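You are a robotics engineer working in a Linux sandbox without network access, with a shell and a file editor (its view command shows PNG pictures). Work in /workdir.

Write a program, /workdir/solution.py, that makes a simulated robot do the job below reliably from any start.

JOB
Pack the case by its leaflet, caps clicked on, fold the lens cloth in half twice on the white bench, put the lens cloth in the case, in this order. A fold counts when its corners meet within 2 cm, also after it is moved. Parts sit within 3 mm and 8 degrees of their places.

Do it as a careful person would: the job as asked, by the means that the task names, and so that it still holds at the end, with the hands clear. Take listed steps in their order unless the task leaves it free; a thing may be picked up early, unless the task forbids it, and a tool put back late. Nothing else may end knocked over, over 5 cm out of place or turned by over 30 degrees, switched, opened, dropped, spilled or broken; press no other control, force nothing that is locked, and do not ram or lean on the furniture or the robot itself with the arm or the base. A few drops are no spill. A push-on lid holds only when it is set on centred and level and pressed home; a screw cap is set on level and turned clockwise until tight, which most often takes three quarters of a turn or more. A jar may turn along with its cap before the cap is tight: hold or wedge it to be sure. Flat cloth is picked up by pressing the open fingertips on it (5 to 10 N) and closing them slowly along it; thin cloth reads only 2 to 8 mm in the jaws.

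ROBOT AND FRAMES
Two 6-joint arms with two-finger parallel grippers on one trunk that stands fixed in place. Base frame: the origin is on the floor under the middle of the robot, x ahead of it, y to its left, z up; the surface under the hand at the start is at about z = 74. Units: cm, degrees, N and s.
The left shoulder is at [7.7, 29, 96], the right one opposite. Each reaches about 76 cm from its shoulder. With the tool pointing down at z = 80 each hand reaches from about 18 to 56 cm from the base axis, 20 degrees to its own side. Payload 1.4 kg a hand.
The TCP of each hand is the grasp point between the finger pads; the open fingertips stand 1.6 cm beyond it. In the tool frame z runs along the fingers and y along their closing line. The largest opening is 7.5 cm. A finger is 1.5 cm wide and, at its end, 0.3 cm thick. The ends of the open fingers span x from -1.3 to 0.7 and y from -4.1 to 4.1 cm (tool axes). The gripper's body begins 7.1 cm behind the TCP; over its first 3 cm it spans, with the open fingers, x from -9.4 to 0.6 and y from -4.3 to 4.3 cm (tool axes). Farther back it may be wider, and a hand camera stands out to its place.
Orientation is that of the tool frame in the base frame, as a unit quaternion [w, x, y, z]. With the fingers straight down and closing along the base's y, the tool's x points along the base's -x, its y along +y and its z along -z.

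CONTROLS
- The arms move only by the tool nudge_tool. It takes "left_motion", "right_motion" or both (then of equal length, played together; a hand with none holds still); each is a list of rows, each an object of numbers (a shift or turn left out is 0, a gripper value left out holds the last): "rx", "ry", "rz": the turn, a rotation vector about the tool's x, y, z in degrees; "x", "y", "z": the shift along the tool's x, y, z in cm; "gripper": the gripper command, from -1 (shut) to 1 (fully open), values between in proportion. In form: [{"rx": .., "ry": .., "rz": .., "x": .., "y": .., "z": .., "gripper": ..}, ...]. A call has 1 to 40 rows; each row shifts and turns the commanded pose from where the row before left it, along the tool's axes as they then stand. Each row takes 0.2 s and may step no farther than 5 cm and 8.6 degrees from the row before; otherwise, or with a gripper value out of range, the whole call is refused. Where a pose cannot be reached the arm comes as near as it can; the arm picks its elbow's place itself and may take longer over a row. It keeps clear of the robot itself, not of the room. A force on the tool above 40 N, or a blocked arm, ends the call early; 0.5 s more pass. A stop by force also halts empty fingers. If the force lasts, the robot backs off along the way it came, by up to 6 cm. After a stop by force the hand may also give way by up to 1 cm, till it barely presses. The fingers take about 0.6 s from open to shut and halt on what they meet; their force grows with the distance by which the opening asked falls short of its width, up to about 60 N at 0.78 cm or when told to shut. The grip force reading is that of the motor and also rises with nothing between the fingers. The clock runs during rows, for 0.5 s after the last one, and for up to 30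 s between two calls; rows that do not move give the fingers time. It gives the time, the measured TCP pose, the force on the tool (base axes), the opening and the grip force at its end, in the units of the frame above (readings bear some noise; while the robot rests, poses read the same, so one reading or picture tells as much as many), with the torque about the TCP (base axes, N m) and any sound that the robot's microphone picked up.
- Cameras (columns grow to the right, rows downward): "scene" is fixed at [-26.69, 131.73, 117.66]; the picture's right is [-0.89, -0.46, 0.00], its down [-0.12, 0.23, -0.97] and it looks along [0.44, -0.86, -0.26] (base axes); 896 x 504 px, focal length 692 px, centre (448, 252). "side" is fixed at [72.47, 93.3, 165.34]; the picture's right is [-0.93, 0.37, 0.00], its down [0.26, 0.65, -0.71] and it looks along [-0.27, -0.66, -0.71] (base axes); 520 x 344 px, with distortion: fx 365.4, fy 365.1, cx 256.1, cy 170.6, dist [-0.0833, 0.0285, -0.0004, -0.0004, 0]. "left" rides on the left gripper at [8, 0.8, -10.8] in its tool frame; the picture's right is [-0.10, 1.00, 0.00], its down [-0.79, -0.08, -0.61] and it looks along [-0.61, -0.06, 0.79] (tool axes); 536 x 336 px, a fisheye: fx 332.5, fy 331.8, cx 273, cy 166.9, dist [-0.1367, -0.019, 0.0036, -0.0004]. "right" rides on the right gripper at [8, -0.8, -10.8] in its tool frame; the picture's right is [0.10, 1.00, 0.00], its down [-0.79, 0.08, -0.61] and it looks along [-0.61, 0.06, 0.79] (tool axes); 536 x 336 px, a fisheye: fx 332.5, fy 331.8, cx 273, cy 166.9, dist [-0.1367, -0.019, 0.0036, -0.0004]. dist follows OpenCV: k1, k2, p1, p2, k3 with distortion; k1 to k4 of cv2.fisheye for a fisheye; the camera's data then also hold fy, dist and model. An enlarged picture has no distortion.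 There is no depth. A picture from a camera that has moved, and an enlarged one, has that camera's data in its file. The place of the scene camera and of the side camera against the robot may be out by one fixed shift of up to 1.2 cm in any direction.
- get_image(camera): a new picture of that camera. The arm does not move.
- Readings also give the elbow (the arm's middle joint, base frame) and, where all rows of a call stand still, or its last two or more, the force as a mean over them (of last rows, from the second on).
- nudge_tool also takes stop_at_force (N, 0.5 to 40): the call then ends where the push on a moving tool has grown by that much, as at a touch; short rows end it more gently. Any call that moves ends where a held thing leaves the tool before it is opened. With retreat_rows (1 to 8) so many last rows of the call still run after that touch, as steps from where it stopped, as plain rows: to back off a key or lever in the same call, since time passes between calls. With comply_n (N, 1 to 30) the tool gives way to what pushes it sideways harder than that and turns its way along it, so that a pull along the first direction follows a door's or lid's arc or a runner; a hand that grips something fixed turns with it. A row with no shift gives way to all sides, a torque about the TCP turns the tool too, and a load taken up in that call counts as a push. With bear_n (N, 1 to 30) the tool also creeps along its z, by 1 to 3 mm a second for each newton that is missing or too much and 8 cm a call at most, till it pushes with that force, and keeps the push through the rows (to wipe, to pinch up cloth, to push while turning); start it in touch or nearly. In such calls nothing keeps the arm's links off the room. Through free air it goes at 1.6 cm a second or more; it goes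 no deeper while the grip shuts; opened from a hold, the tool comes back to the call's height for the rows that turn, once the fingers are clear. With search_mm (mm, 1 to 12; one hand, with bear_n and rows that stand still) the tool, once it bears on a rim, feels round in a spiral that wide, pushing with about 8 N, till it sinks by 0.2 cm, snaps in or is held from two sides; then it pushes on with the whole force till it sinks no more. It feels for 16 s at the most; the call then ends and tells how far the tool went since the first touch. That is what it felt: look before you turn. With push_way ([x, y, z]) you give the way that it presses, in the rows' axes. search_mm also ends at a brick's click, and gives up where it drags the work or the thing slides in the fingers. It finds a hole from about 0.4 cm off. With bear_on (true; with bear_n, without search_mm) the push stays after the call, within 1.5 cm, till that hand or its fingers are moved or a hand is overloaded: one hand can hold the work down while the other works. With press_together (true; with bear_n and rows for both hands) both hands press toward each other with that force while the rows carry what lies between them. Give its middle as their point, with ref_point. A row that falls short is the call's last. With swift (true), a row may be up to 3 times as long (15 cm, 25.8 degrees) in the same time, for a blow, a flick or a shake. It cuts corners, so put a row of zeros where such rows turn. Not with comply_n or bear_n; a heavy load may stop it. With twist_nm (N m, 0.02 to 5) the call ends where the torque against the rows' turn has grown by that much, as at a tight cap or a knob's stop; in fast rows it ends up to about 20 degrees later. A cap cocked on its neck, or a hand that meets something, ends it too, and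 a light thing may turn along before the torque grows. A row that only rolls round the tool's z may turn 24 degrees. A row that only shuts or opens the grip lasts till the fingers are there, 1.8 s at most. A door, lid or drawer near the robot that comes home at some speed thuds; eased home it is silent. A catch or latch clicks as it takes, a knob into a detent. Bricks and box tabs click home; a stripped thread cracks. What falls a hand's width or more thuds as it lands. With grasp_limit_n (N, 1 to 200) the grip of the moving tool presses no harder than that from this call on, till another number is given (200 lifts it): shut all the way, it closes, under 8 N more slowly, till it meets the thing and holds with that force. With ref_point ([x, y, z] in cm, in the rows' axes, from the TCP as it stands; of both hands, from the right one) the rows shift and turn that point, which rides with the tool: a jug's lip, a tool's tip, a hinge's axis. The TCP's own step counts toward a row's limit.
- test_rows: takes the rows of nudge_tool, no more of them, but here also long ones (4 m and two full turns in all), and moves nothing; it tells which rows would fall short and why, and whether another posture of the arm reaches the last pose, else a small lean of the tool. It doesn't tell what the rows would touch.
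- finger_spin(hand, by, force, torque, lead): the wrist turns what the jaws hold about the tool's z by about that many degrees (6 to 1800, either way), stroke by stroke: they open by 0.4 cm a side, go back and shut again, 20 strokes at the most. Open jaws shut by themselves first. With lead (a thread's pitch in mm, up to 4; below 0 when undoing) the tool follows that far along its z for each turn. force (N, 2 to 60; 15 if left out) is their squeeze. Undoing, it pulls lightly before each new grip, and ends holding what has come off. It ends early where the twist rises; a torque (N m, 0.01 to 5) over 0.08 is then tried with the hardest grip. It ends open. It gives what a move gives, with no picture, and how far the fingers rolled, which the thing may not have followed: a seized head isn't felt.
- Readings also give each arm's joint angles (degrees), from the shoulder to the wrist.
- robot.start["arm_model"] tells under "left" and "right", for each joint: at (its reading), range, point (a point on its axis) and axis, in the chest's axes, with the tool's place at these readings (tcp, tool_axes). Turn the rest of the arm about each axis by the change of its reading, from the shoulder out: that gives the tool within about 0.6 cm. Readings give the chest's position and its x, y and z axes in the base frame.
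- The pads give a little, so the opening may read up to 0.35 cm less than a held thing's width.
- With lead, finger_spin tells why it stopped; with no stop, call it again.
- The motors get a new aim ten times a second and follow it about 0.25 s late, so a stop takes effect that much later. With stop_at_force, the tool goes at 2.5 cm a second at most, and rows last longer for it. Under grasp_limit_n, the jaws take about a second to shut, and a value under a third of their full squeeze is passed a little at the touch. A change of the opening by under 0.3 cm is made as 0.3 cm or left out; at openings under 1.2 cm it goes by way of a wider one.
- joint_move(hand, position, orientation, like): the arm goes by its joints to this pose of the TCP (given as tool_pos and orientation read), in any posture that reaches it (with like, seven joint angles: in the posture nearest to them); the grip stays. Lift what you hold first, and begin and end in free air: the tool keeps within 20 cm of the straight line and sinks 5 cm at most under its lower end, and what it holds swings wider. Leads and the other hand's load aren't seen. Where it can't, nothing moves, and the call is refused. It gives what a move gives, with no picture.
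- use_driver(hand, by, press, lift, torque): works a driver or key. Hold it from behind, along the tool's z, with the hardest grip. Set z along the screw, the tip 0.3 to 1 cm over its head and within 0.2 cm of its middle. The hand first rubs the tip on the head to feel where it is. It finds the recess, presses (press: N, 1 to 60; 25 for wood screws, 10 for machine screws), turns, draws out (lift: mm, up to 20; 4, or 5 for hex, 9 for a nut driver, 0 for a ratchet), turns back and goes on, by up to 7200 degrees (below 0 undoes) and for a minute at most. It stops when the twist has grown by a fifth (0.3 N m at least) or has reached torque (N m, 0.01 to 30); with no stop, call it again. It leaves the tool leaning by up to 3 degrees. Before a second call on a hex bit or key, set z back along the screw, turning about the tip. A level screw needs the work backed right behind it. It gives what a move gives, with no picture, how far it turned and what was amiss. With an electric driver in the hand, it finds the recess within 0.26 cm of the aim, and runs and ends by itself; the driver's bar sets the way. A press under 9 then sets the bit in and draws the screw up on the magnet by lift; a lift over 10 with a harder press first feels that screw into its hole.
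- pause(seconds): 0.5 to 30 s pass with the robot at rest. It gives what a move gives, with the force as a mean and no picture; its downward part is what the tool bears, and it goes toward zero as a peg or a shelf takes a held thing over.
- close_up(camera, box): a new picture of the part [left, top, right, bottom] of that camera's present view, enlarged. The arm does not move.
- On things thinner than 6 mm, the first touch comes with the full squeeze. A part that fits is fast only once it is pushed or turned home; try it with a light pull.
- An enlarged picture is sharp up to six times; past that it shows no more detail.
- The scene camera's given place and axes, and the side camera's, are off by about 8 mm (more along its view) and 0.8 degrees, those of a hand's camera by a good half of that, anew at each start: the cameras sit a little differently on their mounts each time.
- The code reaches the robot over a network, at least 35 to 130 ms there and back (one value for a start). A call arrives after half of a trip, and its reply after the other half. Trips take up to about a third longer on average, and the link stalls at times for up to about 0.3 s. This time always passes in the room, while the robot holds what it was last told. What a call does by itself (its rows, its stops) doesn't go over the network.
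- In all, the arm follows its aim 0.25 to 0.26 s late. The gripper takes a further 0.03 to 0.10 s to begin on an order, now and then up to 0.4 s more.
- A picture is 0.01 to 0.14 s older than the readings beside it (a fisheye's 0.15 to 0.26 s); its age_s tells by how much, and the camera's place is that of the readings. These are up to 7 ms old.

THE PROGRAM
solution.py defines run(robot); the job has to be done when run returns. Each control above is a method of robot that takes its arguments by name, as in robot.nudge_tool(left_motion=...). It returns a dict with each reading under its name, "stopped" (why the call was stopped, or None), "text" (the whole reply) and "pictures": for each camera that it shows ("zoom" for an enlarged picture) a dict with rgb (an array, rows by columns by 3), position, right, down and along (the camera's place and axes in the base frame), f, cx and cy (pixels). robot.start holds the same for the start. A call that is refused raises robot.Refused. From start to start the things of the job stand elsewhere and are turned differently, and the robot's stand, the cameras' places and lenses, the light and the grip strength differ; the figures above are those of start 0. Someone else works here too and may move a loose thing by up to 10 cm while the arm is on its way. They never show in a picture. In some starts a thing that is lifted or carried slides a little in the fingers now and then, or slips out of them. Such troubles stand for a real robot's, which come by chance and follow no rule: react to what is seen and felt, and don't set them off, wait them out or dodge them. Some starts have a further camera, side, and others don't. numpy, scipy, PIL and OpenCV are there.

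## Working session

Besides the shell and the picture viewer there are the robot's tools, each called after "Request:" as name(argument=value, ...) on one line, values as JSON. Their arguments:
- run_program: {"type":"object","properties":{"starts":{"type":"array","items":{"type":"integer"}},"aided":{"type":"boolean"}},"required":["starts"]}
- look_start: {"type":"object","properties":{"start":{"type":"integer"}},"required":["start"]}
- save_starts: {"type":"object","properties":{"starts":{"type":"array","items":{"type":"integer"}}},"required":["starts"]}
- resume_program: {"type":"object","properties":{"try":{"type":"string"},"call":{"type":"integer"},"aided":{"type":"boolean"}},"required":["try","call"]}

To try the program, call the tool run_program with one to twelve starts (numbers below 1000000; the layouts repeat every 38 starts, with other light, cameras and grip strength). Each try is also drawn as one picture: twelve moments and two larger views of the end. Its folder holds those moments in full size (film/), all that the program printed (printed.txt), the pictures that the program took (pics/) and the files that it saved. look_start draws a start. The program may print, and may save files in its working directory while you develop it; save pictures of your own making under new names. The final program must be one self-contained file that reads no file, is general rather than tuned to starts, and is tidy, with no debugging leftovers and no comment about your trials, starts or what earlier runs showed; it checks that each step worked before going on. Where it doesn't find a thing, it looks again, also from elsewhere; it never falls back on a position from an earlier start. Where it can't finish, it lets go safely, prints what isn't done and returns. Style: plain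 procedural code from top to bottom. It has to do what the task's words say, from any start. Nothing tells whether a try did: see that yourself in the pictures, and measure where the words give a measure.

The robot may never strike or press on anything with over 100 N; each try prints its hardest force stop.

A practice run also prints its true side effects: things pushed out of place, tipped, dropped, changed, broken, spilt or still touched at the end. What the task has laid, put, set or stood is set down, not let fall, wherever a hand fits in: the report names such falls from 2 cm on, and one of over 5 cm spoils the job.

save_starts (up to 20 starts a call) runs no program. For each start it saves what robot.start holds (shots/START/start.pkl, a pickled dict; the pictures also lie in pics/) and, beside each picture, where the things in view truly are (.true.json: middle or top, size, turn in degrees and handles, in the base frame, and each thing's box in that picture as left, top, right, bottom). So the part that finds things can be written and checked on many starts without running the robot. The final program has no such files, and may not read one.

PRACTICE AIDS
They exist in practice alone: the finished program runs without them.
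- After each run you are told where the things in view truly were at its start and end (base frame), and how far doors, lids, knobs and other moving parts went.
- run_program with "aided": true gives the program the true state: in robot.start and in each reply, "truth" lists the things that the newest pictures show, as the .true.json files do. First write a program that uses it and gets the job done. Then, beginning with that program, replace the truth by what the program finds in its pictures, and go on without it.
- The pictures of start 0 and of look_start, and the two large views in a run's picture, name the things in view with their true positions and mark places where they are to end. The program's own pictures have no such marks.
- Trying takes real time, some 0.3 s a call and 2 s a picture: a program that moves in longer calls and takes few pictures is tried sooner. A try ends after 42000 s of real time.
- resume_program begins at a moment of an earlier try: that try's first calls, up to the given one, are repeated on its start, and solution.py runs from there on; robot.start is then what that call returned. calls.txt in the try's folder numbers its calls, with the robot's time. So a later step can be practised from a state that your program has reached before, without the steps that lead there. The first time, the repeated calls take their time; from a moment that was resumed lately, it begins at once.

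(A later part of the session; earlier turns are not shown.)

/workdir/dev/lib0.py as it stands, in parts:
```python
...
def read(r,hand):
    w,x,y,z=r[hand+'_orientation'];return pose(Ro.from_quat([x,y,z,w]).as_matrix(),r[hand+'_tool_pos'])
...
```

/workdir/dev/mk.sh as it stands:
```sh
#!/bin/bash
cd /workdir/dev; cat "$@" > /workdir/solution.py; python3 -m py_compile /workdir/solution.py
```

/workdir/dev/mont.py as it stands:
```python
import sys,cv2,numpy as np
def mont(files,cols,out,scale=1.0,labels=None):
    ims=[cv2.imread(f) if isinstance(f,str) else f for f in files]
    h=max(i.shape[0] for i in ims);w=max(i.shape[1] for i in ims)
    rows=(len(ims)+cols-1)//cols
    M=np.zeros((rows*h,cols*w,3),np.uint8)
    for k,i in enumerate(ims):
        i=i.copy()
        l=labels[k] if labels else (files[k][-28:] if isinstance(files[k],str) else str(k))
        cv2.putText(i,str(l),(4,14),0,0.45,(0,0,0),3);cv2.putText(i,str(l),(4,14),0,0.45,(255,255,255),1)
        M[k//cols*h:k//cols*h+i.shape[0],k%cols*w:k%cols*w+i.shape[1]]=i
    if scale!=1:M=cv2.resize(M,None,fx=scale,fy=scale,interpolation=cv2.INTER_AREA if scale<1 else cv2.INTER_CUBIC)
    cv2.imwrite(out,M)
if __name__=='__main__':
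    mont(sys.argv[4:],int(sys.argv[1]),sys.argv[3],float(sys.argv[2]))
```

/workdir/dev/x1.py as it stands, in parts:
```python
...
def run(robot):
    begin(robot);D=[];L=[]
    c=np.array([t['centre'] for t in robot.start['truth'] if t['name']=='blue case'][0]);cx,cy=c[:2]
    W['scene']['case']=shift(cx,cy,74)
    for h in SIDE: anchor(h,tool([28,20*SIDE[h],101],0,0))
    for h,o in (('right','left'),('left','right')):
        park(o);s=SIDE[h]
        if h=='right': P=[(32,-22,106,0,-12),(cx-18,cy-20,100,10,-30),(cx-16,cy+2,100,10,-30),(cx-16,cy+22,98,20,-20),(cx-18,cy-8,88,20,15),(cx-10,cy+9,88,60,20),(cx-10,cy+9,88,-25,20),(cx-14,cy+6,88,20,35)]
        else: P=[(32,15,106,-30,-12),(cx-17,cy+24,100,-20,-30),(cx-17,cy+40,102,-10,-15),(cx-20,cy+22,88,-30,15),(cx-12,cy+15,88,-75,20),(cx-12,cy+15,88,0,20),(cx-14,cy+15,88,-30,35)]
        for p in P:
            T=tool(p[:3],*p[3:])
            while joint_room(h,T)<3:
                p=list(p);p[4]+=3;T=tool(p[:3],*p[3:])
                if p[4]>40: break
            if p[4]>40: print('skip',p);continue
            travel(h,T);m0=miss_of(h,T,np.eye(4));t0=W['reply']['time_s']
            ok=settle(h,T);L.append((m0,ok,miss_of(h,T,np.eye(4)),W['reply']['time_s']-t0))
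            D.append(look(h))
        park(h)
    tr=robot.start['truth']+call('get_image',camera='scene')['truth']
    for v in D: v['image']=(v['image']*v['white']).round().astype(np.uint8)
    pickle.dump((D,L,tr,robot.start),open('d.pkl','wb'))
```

Request:
run_program(starts=[6,28,30,1,18,31], aided=true)

```text
start 6: the program crashed; ended at 8 s after 6 calls; force stops 0; side effects: none; picture: runs/011_start6/film.png
truly, at the start (base frame, cm): polish tin middle [41.8, -21.6, 75.6], turned -82.0 degrees; eye loupe middle [39.5, 15.6, 75.8], turned -176.0 degrees; lens brush middle [47.9, -7.6, 77.8], turned -89.0 degrees; dust blower middle [49.9, -42.2, 78.6], turned 51.0 degrees; swab tube middle [46.8, -27.7, 77.5], turned -31.0 degrees; lens cleaner middle [49.0, 2.8, 78.1], turned 37.0 degrees; cleaner cap middle [42.3, 2.3, 75.3], turned 174.0 degrees; swab cap middle [39.9, -7.7, 74.7], turned -107.0 degrees; polish cap middle [47.0, -13.1, 74.6], turned -7.0 degrees; lens cloth middle [54.9, 25.3, 74.0], its own corners [[39.0, 38.5, 74.1], [41.6, 10.4, 74.1], [69.9, 12.6, 74.1], [67.3, 40.6, 74.1]], 100% lying open; white bench top [69.0, 3.5, 74.0], turned -90.0 degrees; case top [63.0, -20.9, 74.5], turned -90.0 degrees; blue case middle [63.0, -14.5, 75.2], turned -90.0 degrees
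truly, at the end (base frame, cm): polish tin middle [41.8, -21.6, 75.6], turned -82.0 degrees; eye loupe middle [39.5, 15.6, 75.8], turned -176.0 degrees; lens brush middle [47.9, -7.6, 77.8], turned -89.0 degrees; dust blower middle [49.9, -42.2, 78.6], turned 51.0 degrees; swab tube middle [46.8, -27.7, 77.5], turned -31.0 degrees; lens cleaner middle [49.0, 2.8, 78.1], turned 37.0 degrees; cleaner cap middle [42.3, 2.3, 75.3], turned 174.0 degrees; swab cap middle [39.9, -7.7, 74.7], turned -107.0 degrees; polish cap middle [47.0, -13.1, 74.6], turned -7.0 degrees; lens cloth middle [54.9, 25.3, 74.0], its own corners [[39.0, 38.5, 74.1], [41.6, 10.4, 74.1], [69.9, 12.6, 74.1], [67.3, 40.6, 74.1]], 100% lying open; white bench top [69.0, 3.5, 74.0], turned -90.0 degrees; case top [63.0, -20.9, 74.5], turned -90.0 degrees
Traceback (most recent call last):
  File "solution.py", line 632, in run
    D.append(look(h))
             ~~~~^^^
  File "solution.py", line 614, in look
    return make_view(hand,call('get_image',camera=hand)['pictures'][hand])
  File "solution.py", line 189, in make_view
    view = {'hand': hand, 'image': rgb / np.float32(white), 'white': white, 'q': read_joints(hand),
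                                                                                 ~~~~~~~~~~~^^^^^^
  File "solution.py", line 166, in read_joints
    q = joints_for(hand, read_pose(hand))
                         ~~~~~~~~~^^^^^^
  File "solution.py", line 161, in read_pose
    w, x, y, z = W['reply'][hand + '_orientation']
                 ~~~~~~~~~~^^^^^^^^^^^^^^^^^^^^^^^
KeyError: 'right_orientation'

start 28: the program crashed; ended at 11 s after 10 calls; force stops 0; side effects: none; picture: runs/011_start28/film.png
truly, at the start (base frame, cm): polish tin middle [31.9, -49.0, 75.6], turned 156.0 degrees; eye loupe middle [27.2, -8.5, 75.8], turned -173.0 degrees; lens brush middle [28.0, -39.9, 77.8], turned 86.0 degrees; dust blower middle [27.3, -31.8, 78.6], turned -60.0 degrees; swab tube middle [22.6, -0.5, 77.5], turned 57.0 degrees; lens cleaner middle [34.0, -23.5, 78.1], turned -11.0 degrees; cleaner cap middle [20.8, -12.0, 75.3], turned 12.0 degrees; swab cap middle [34.5, -6.0, 74.7], turned -114.0 degrees; polish cap middle [25.0, -22.5, 74.6], turned -104.0 degrees; lens cloth middle [37.3, 14.9, 74.0], its own corners [[20.5, 26.9, 74.1], [25.1, -0.8, 74.1], [53.2, 3.3, 74.1], [48.6, 31.1, 74.1]], 100% lying open; white bench top [54.0, -6.5, 74.0], turned -90.0 degrees; case top [48.0, -30.9, 74.5], turned -90.0 degrees; blue case middle [48.0, -24.5, 75.2], turned -90.0 degrees
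truly, at the end (base frame, cm): polish tin middle [31.9, -49.0, 75.6], turned 156.0 degrees; eye loupe middle [27.2, -8.5, 75.8], turned -173.0 degrees; lens brush middle [28.0, -39.9, 77.8], turned 86.0 degrees; dust blower middle [27.3, -31.8, 78.6], turned -60.0 degrees; swab tube middle [22.6, -0.5, 77.5], turned 57.0 degrees; lens cleaner middle [34.0, -23.5, 78.1], turned -11.0 degrees; cleaner cap middle [20.8, -12.0, 75.3], turned 12.0 degrees; swab cap middle [34.5, -6.0, 74.7], turned -114.0 degrees; polish cap middle [25.0, -22.5, 74.6], turned -104.0 degrees; lens cloth middle [37.3, 14.9, 74.0], its own corners [[20.5, 26.9, 74.1], [25.1, -0.8, 74.1], [53.2, 3.3, 74.1], [48.6, 31.1, 74.1]], 100% lying open; white bench top [54.0, -6.5, 74.0], turned -90.0 degrees; case top [48.0, -30.9, 74.5], turned -90.0 degrees; blue case middle [48.0, -24.5, 75.2], turned -90.0 degrees; lamp hood middle [42.5, 73.0, 76.8], turned -90.0 degrees; spot lens middle [32.5, 76.5, 74.5], turned -90.0 degrees
Traceback (most recent call last):
  File "solution.py", line 632, in run
    D.append(look(h))
             ~~~~^^^
  File "solution.py", line 614, in look
    return make_view(hand,call('get_image',camera=hand)['pictures'][hand])
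  File "solution.py", line 189, in make_view
    view = {'hand': hand, 'image': rgb / np.float32(white), 'white': white, 'q': read_joints(hand),
                                                                                 ~~~~~~~~~~~^^^^^^
  File "solution.py", line 166, in read_joints
    q = joints_for(hand, read_pose(hand))
                         ~~~~~~~~~^^^^^^
  File "solution.py", line 161, in read_pose
    w, x, y, z = W['reply'][hand + '_orientation']
                 ~~~~~~~~~~^^^^^^^^^^^^^^^^^^^^^^^
KeyError: 'right_orientation'

start 30: the program crashed; ended at 9 s after 7 calls; force stops 0; side effects: none; picture: runs/011_start30/film.png
truly, at the start (base frame, cm): polish tin middle [40.2, -47.1, 75.6], turned -83.0 degrees; eye loupe middle [38.0, -30.1, 75.8], turned 155.0 degrees; lens brush middle [36.6, -22.4, 77.8], turned -58.0 degrees; dust blower middle [31.2, -43.0, 78.6], turned -77.0 degrees; swab tube middle [24.5, -21.0, 77.5], turned 141.0 degrees; lens cleaner middle [35.8, -13.5, 78.1], turned 143.0 degrees; cleaner cap middle [41.7, -3.5, 75.3], turned -29.0 degrees; swab cap middle [30.8, -3.3, 74.7], turned 1.0 degrees; polish cap middle [30.8, -22.9, 74.6], turned -96.0 degrees; lens cloth middle [46.5, 15.8, 74.0], its own corners [[27.8, 24.5, 74.1], [37.6, -1.7, 74.1], [64.3, 7.4, 74.1], [54.6, 33.8, 74.1]], 100% lying open; white bench top [59.0, -6.5, 74.0], turned -90.0 degrees; case top [53.0, -30.9, 74.5], turned -90.0 degrees; blue case middle [53.0, -24.5, 75.2], turned -90.0 degrees
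truly, at the end (base frame, cm): polish tin middle [40.2, -47.1, 75.6], turned -83.0 degrees; eye loupe middle [38.0, -30.1, 75.8], turned 155.0 degrees; lens brush middle [36.6, -22.4, 77.8], turned -58.0 degrees; dust blower middle [31.2, -43.0, 78.6], turned -77.0 degrees; swab tube middle [24.5, -21.0, 77.5], turned 141.0 degrees; lens cleaner middle [35.8, -13.5, 78.1], turned 143.0 degrees; cleaner cap middle [41.7, -3.5, 75.3], turned -29.0 degrees; swab cap middle [30.8, -3.3, 74.7], turned 1.0 degrees; polish cap middle [30.8, -22.9, 74.6], turned -96.0 degrees; lens cloth middle [46.5, 15.8, 74.0], its own corners [[27.8, 24.5, 74.1], [37.6, -1.7, 74.1], [64.3, 7.4, 74.1], [54.6, 33.8, 74.1]], 100% lying open; white bench top [59.0, -6.5, 74.0], turned -90.0 degrees; case top [53.0, -30.9, 74.5], turned -90.0 degrees; blue case middle [53.0, -24.5, 75.2], turned -90.0 degrees; spot lens middle [37.5, 76.5, 74.5], turned -90.0 degrees; lamp hood middle [47.5, 73.0, 76.8], turned -90.0 degrees
Traceback (most recent call last):
  File "solution.py", line 632, in run
    D.append(look(h))
             ~~~~^^^
  File "solution.py", line 614, in look
    return make_view(hand,call('get_image',camera=hand)['pictures'][hand])
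  File "solution.py", line 189, in make_view
    view = {'hand': hand, 'image': rgb / np.float32(white), 'white': white, 'q': read_joints(hand),
                                                                                 ~~~~~~~~~~~^^^^^^
  File "solution.py", line 166, in read_joints
    q = joints_for(hand, read_pose(hand))
                         ~~~~~~~~~^^^^^^
  File "solution.py", line 161, in read_pose
    w, x, y, z = W['reply'][hand + '_orientation']
                 ~~~~~~~~~~^^^^^^^^^^^^^^^^^^^^^^^
KeyError: 'right_orientation'

start 1: the program crashed; ended at 8 s after 7 calls; force stops 0; side effects: none; picture: runs/011_start1/film.png
truly, at the start (base frame, cm): polish tin middle [42.4, -23.5, 75.6], turned -41.0 degrees; eye loupe middle [42.0, -5.8, 75.8], turned 174.0 degrees; lens brush middle [38.9, 3.0, 77.8], turned -133.0 degrees; dust blower middle [56.3, -32.6, 78.6], turned 122.0 degrees; swab tube middle [37.0, 11.0, 77.5], turned -70.0 degrees; lens cleaner middle [44.4, 10.0, 78.1], turned 159.0 degrees; cleaner cap middle [44.2, 3.6, 75.3], turned 179.0 degrees; swab cap middle [35.8, -3.3, 74.7], turned -80.0 degrees; polish cap middle [31.0, -17.2, 74.6], turned -64.0 degrees; lens cloth middle [51.8, 36.0, 74.0], its own corners [[31.9, 41.8, 74.1], [45.4, 17.2, 74.1], [70.5, 30.3, 74.1], [57.1, 55.0, 74.1]], 100% lying open; white bench top [64.0, 8.5, 74.0], turned -90.0 degrees; case top [58.0, -15.9, 74.5], turned -90.0 degrees; blue case middle [58.0, -9.5, 75.2], turned -90.0 degrees
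truly, at the end (base frame, cm): polish tin middle [42.4, -23.5, 75.6], turned -41.0 degrees; eye loupe middle [42.0, -5.8, 75.8], turned 174.0 degrees; lens brush middle [38.9, 3.0, 77.8], turned -133.0 degrees; dust blower middle [56.3, -32.6, 78.6], turned 122.0 degrees; swab tube middle [37.0, 11.0, 77.5], turned -70.0 degrees; lens cleaner middle [44.4, 10.0, 78.1], turned 159.0 degrees; cleaner cap middle [44.2, 3.6, 75.3], turned 179.0 degrees; swab cap middle [35.8, -3.3, 74.7], turned -80.0 degrees; polish cap middle [31.0, -17.2, 74.6], turned -64.0 degrees; lens cloth middle [51.8, 36.0, 74.0], its own corners [[31.9, 41.8, 74.1], [45.4, 17.2, 74.1], [70.5, 30.3, 74.1], [57.1, 55.0, 74.1]], 100% lying open; white bench top [64.0, 8.5, 74.0], turned -90.0 degrees; case top [58.0, -15.9, 74.5], turned -90.0 degrees; blue case middle [58.0, -9.5, 75.2], turned -90.0 degrees
Traceback (most recent call last):
  File "solution.py", line 632, in run
    D.append(look(h))
             ~~~~^^^
  File "solution.py", line 614, in look
    return make_view(hand,call('get_image',camera=hand)['pictures'][hand])
  File "solution.py", line 189, in make_view
    view = {'hand': hand, 'image': rgb / np.float32(white), 'white': white, 'q': read_joints(hand),
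                                                                                 ~~~~~~~~~~~^^^^^^
  File "solution.py", line 166, in read_joints
    q = joints_for(hand, read_pose(hand))
                         ~~~~~~~~~^^^^^^
  File "solution.py", line 161, in read_pose
    w, x, y, z = W['reply'][hand + '_orientation']
                 ~~~~~~~~~~^^^^^^^^^^^^^^^^^^^^^^^
KeyError: 'right_orientation'

start 18: the program crashed; ended at 13 s after 13 calls; force stops 0; side effects: none; picture: runs/011_start18/film.png
truly, at the start (base frame, cm): polish tin middle [61.3, -48.3, 75.6], turned 81.0 degrees; eye loupe middle [51.2, -50.2, 75.8], turned -34.0 degrees; lens brush middle [43.2, -26.4, 77.8], turned -151.0 degrees; dust blower middle [53.2, -42.0, 78.6], turned 102.0 degrees; swab tube middle [41.1, -11.2, 77.5], turned -82.0 degrees; lens cleaner middle [38.7, -1.2, 78.1], turned 98.0 degrees; cleaner cap middle [33.5, 9.9, 75.3], turned -111.0 degrees; swab cap middle [34.7, -15.6, 74.7], turned 168.0 degrees; polish cap middle [36.3, -23.3, 74.6], turned 179.0 degrees; lens cloth middle [55.4, 23.5, 74.0], its own corners [[39.3, 36.5, 74.1], [42.3, 8.5, 74.1], [70.6, 11.0, 74.1], [67.6, 39.0, 74.1]], 100% lying open; white bench top [64.0, -1.5, 74.0], turned -90.0 degrees; case top [58.0, -25.9, 74.5], turned -90.0 degrees; blue case middle [58.0, -19.5, 75.2], turned -90.0 degrees
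truly, at the end (base frame, cm): polish tin middle [61.3, -48.3, 75.6], turned 81.0 degrees; eye loupe middle [51.2, -50.2, 75.8], turned -34.0 degrees; lens brush middle [43.2, -26.4, 77.8], turned -151.0 degrees; dust blower middle [53.2, -42.0, 78.6], turned 102.0 degrees; swab tube middle [41.1, -11.2, 77.5], turned -82.0 degrees; lens cleaner middle [38.7, -1.2, 78.1], turned 98.0 degrees; cleaner cap middle [33.5, 9.9, 75.3], turned -111.0 degrees; swab cap middle [34.7, -15.6, 74.7], turned 168.0 degrees; polish cap middle [36.3, -23.3, 74.6], turned 179.0 degrees; lens cloth middle [55.4, 23.5, 74.0], its own corners [[39.3, 36.5, 74.1], [42.3, 8.5, 74.1], [70.6, 11.0, 74.1], [67.6, 39.0, 74.1]], 100% lying open; white bench top [64.0, -1.5, 74.0], turned -90.0 degrees; case top [58.0, -25.9, 74.5], turned -90.0 degrees; blue case middle [58.0, -19.5, 75.2], turned -90.0 degrees
Traceback (most recent call last):
  File "solution.py", line 632, in run
    D.append(look(h))
             ~~~~^^^
  File "solution.py", line 614, in look
    return make_view(hand,call('get_image',camera=hand)['pictures'][hand])
  File "solution.py", line 189, in make_view
    view = {'hand': hand, 'image': rgb / np.float32(white), 'white': white, 'q': read_joints(hand),
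                                                                                 ~~~~~~~~~~~^^^^^^
  File "solution.py", line 166, in read_joints
    q = joints_for(hand, read_pose(hand))
                         ~~~~~~~~~^^^^^^
  File "solution.py", line 161, in read_pose
    w, x, y, z = W['reply'][hand + '_orientation']
                 ~~~~~~~~~~^^^^^^^^^^^^^^^^^^^^^^^
KeyError: 'right_orientation'

start 31: the program crashed; ended at 8 s after 6 calls; force stops 0; side effects: none; picture: runs/011_start31/film.png
truly, at the start (base frame, cm): polish tin middle [51.3, -58.2, 75.6], turned 174.0 degrees; eye loupe middle [38.6, -42.1, 75.8], turned 130.0 degrees; lens brush middle [39.8, -29.0, 77.8], turned 91.0 degrees; dust blower middle [46.3, -45.0, 78.6], turned 27.0 degrees; swab tube middle [38.1, -14.0, 77.5], turned -73.0 degrees; lens cleaner middle [47.5, -13.6, 78.1], turned 67.0 degrees; cleaner cap middle [39.0, -5.4, 75.3], turned 16.0 degrees; swab cap middle [46.6, -23.0, 74.7], turned 4.0 degrees; polish cap middle [37.8, -34.8, 74.6], turned -165.0 degrees; lens cloth middle [61.0, 10.7, 74.0], its own corners [[45.4, 24.3, 74.1], [47.4, -3.8, 74.1], [75.7, -2.4, 74.1], [73.8, 25.7, 74.1]], 100% lying open; white bench top [69.0, -11.5, 74.0], turned -90.0 degrees; case top [63.0, -35.9, 74.5], turned -90.0 degrees; blue case middle [63.0, -29.5, 75.2], turned -90.0 degrees
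truly, at the end (base frame, cm): polish tin middle [51.3, -58.2, 75.6], turned 174.0 degrees; eye loupe middle [38.6, -42.1, 75.8], turned 130.0 degrees; lens brush middle [39.8, -29.0, 77.8], turned 91.0 degrees; dust blower middle [46.3, -45.0, 78.6], turned 27.0 degrees; swab tube middle [38.1, -14.0, 77.5], turned -73.0 degrees; lens cleaner middle [47.5, -13.6, 78.1], turned 67.0 degrees; cleaner cap middle [39.0, -5.4, 75.3], turned 16.0 degrees; swab cap middle [46.6, -23.0, 74.7], turned 4.0 degrees; polish cap middle [37.8, -34.8, 74.6], turned -165.0 degrees; lens cloth middle [61.0, 10.7, 74.0], its own corners [[45.4, 24.3, 74.1], [47.4, -3.8, 74.1], [75.7, -2.4, 74.1], [73.8, 25.7, 74.1]], 100% lying open; white bench top [69.0, -11.5, 74.0], turned -90.0 degrees; case top [63.0, -35.9, 74.5], turned -90.0 degrees; spot lens middle [47.5, 71.5, 74.5], turned -90.0 degrees; blue case middle [63.0, -29.5, 75.2], turned -90.0 degrees
Traceback (most recent call last):
  File "solution.py", line 632, in run
    D.append(look(h))
             ~~~~^^^
  File "solution.py", line 614, in look
    return make_view(hand,call('get_image',camera=hand)['pictures'][hand])
  File "solution.py", line 189, in make_view
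    view = {'hand': hand, 'image': rgb / np.float32(white), 'white': white, 'q': read_joints(hand),
                                                                                 ~~~~~~~~~~~^^^^^^
  File "solution.py", line 166, in read_joints
    q = joints_for(hand, read_pose(hand))
                         ~~~~~~~~~^^^^^^
  File "solution.py", line 161, in read_pose
    w, x, y, z = W['reply'][hand + '_orientation']
                 ~~~~~~~~~~^^^^^^^^^^^^^^^^^^^^^^^
KeyError: 'right_orientation'
```

```bash
cd /workdir/dev; sed -i "s/call('get_image',camera=hand)/W['robot'].get_image(camera=hand)/; s/call('get_image',camera='scene')/robot.get_image(camera='scene')/" x1.py; ./mk.sh p1.py p2.py p3.py x1.py
```

```text
(no output)
```

Request:
run_program(starts=[28], aided=true)

```text
start 28: the program ran to its end; ended at 89 s after 73 calls; force stops 0; side effects: none; picture: runs/012_start28/film.png
truly, at the start (base frame, cm): polish tin middle [31.9, -49.0, 75.6], turned 156.0 degrees; eye loupe middle [27.2, -8.5, 75.8], turned -173.0 degrees; lens brush middle [28.0, -39.9, 77.8], turned 86.0 degrees; dust blower middle [27.3, -31.8, 78.6], turned -60.0 degrees; swab tube middle [22.6, -0.5, 77.5], turned 57.0 degrees; lens cleaner middle [34.0, -23.5, 78.1], turned -11.0 degrees; cleaner cap middle [20.8, -12.0, 75.3], turned 12.0 degrees; swab cap middle [34.5, -6.0, 74.7], turned -114.0 degrees; polish cap middle [25.0, -22.5, 74.6], turned -104.0 degrees; lens cloth middle [37.3, 14.9, 74.0], its own corners [[20.5, 26.9, 74.1], [25.1, -0.8, 74.1], [53.2, 3.3, 74.1], [48.6, 31.1, 74.1]], 100% lying open; white bench top [54.0, -6.5, 74.0], turned -90.0 degrees; case top [48.0, -30.9, 74.5], turned -90.0 degrees; blue case middle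 [48.0, -24.5, 75.2], turned -90.0 degrees
truly, at the end (base frame, cm): polish tin middle [31.9, -49.0, 75.6], turned 156.0 degrees; eye loupe middle [27.2, -8.5, 75.8], turned -173.0 degrees; lens brush middle [28.0, -39.9, 77.8], turned 86.0 degrees; dust blower middle [27.3, -31.8, 78.6], turned -60.0 degrees; swab tube middle [22.6, -0.5, 77.5], turned 57.0 degrees; lens cleaner middle [34.0, -23.5, 78.1], turned -11.0 degrees; cleaner cap middle [20.8, -12.0, 75.3], turned 12.0 degrees; swab cap middle [34.5, -6.0, 74.7], turned -114.0 degrees; polish cap middle [25.0, -22.5, 74.6], turned -104.0 degrees; lens cloth middle [37.3, 14.9, 74.0], its own corners [[20.5, 26.9, 74.1], [25.1, -0.8, 74.1], [53.2, 3.3, 74.1], [48.6, 31.1, 74.1]], 100% lying open; white bench top [54.0, -6.5, 74.0], turned -90.0 degrees; case top [48.0, -30.9, 74.5], turned -90.0 degrees; blue case middle [48.0, -24.5, 75.2], turned -90.0 degrees
```

```bash
cd /workdir/dev; python3 - <<'E'
exec(open('off.py').read())
D,L,tr,st=pickle.load(open('../runs/012_start28/d.pkl','rb'))
for l in L: print(l[0],l[1],l[2],round(l[3],1))
mont([v['image'][...,::-1].copy() for v in D],3,'../v/a.png',1)
E
```

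```text
[ 0.17 -0.15  0.25 -0.37 -0.07  0.19] True [-0.09  0.02  0.04 -0.42  0.63 -0.39] 3.3
[ 0.02 -0.23  0.22 -0.58 -0.27  0.26] True [-0.03  0.01  0.1  -0.05  0.23  0.13] 1.6
[ 0.06  0.25  0.11  0.09 -0.1  -0.21] True [-0.02  0.08  0.03  0.2   0.26  0.81] 3.2
[-0.18 -0.01  0.04 -0.14 -0.21  0.08] True [-0.06  0.06 -0.08  0.01 -0.42  0.77] 2.5
[-0.24  0.   -0.11  0.21  0.44  0.17] True [-0.05  0.02  0.01  0.17 -0.16  0.39] 1.6
[ 0.21  0.28  0.26  0.14 -0.04  0.73] True [-0.    0.05 -0.04 -0.23  0.81  0.77] 3.3
[ 0.14  0.06  0.21 -0.07 -0.31 -0.39] True [ 0.01  0.03 -0.04 -0.39  0.25 -0.57] 0.8
[-0.1  -0.05 -0.26 -0.04  0.47  0.32] True [ 0.01 -0.08  0.11  0.44 -0.19  0.32] 0.9
[ 0.03 -0.15 -0.07  0.2   0.18 -0.38] True [ 0.01  0.01  0.15 -0.12 -0.44 -0.04] 0.8
[-0.03 -0.04 -0.2   0.37 -0.1   0.13] True [-0.01 -0.05  0.09  0.06 -0.38  0.47] 1.8
[-0.2   0.08  0.13  0.14  0.55 -0.24] True [-0.07  0.02 -0.01  0.27  0.89  0.34] 1.6
[ 0.19 -0.3  -0.06 -0.37 -0.5   0.14] True [ 0.04 -0.05 -0.09  0.23 -0.19 -0.15] 2.4
[-0.13  0.19 -0.36  0.38  0.72 -0.39] True [-0.02 -0.08 -0.09 -0.4   0.68  0.44] 2.5
[-0.07 -0.07 -0.04  0.32  0.04  0.17] True [-0.07 -0.07 -0.04  0.32  0.04  0.17] 0.0
[-0.08 -0.12  0.03 -0.51 -0.09 -0.39] True [-0.07  0.05  0.01  0.15 -0.2   0.21] 3.2
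```

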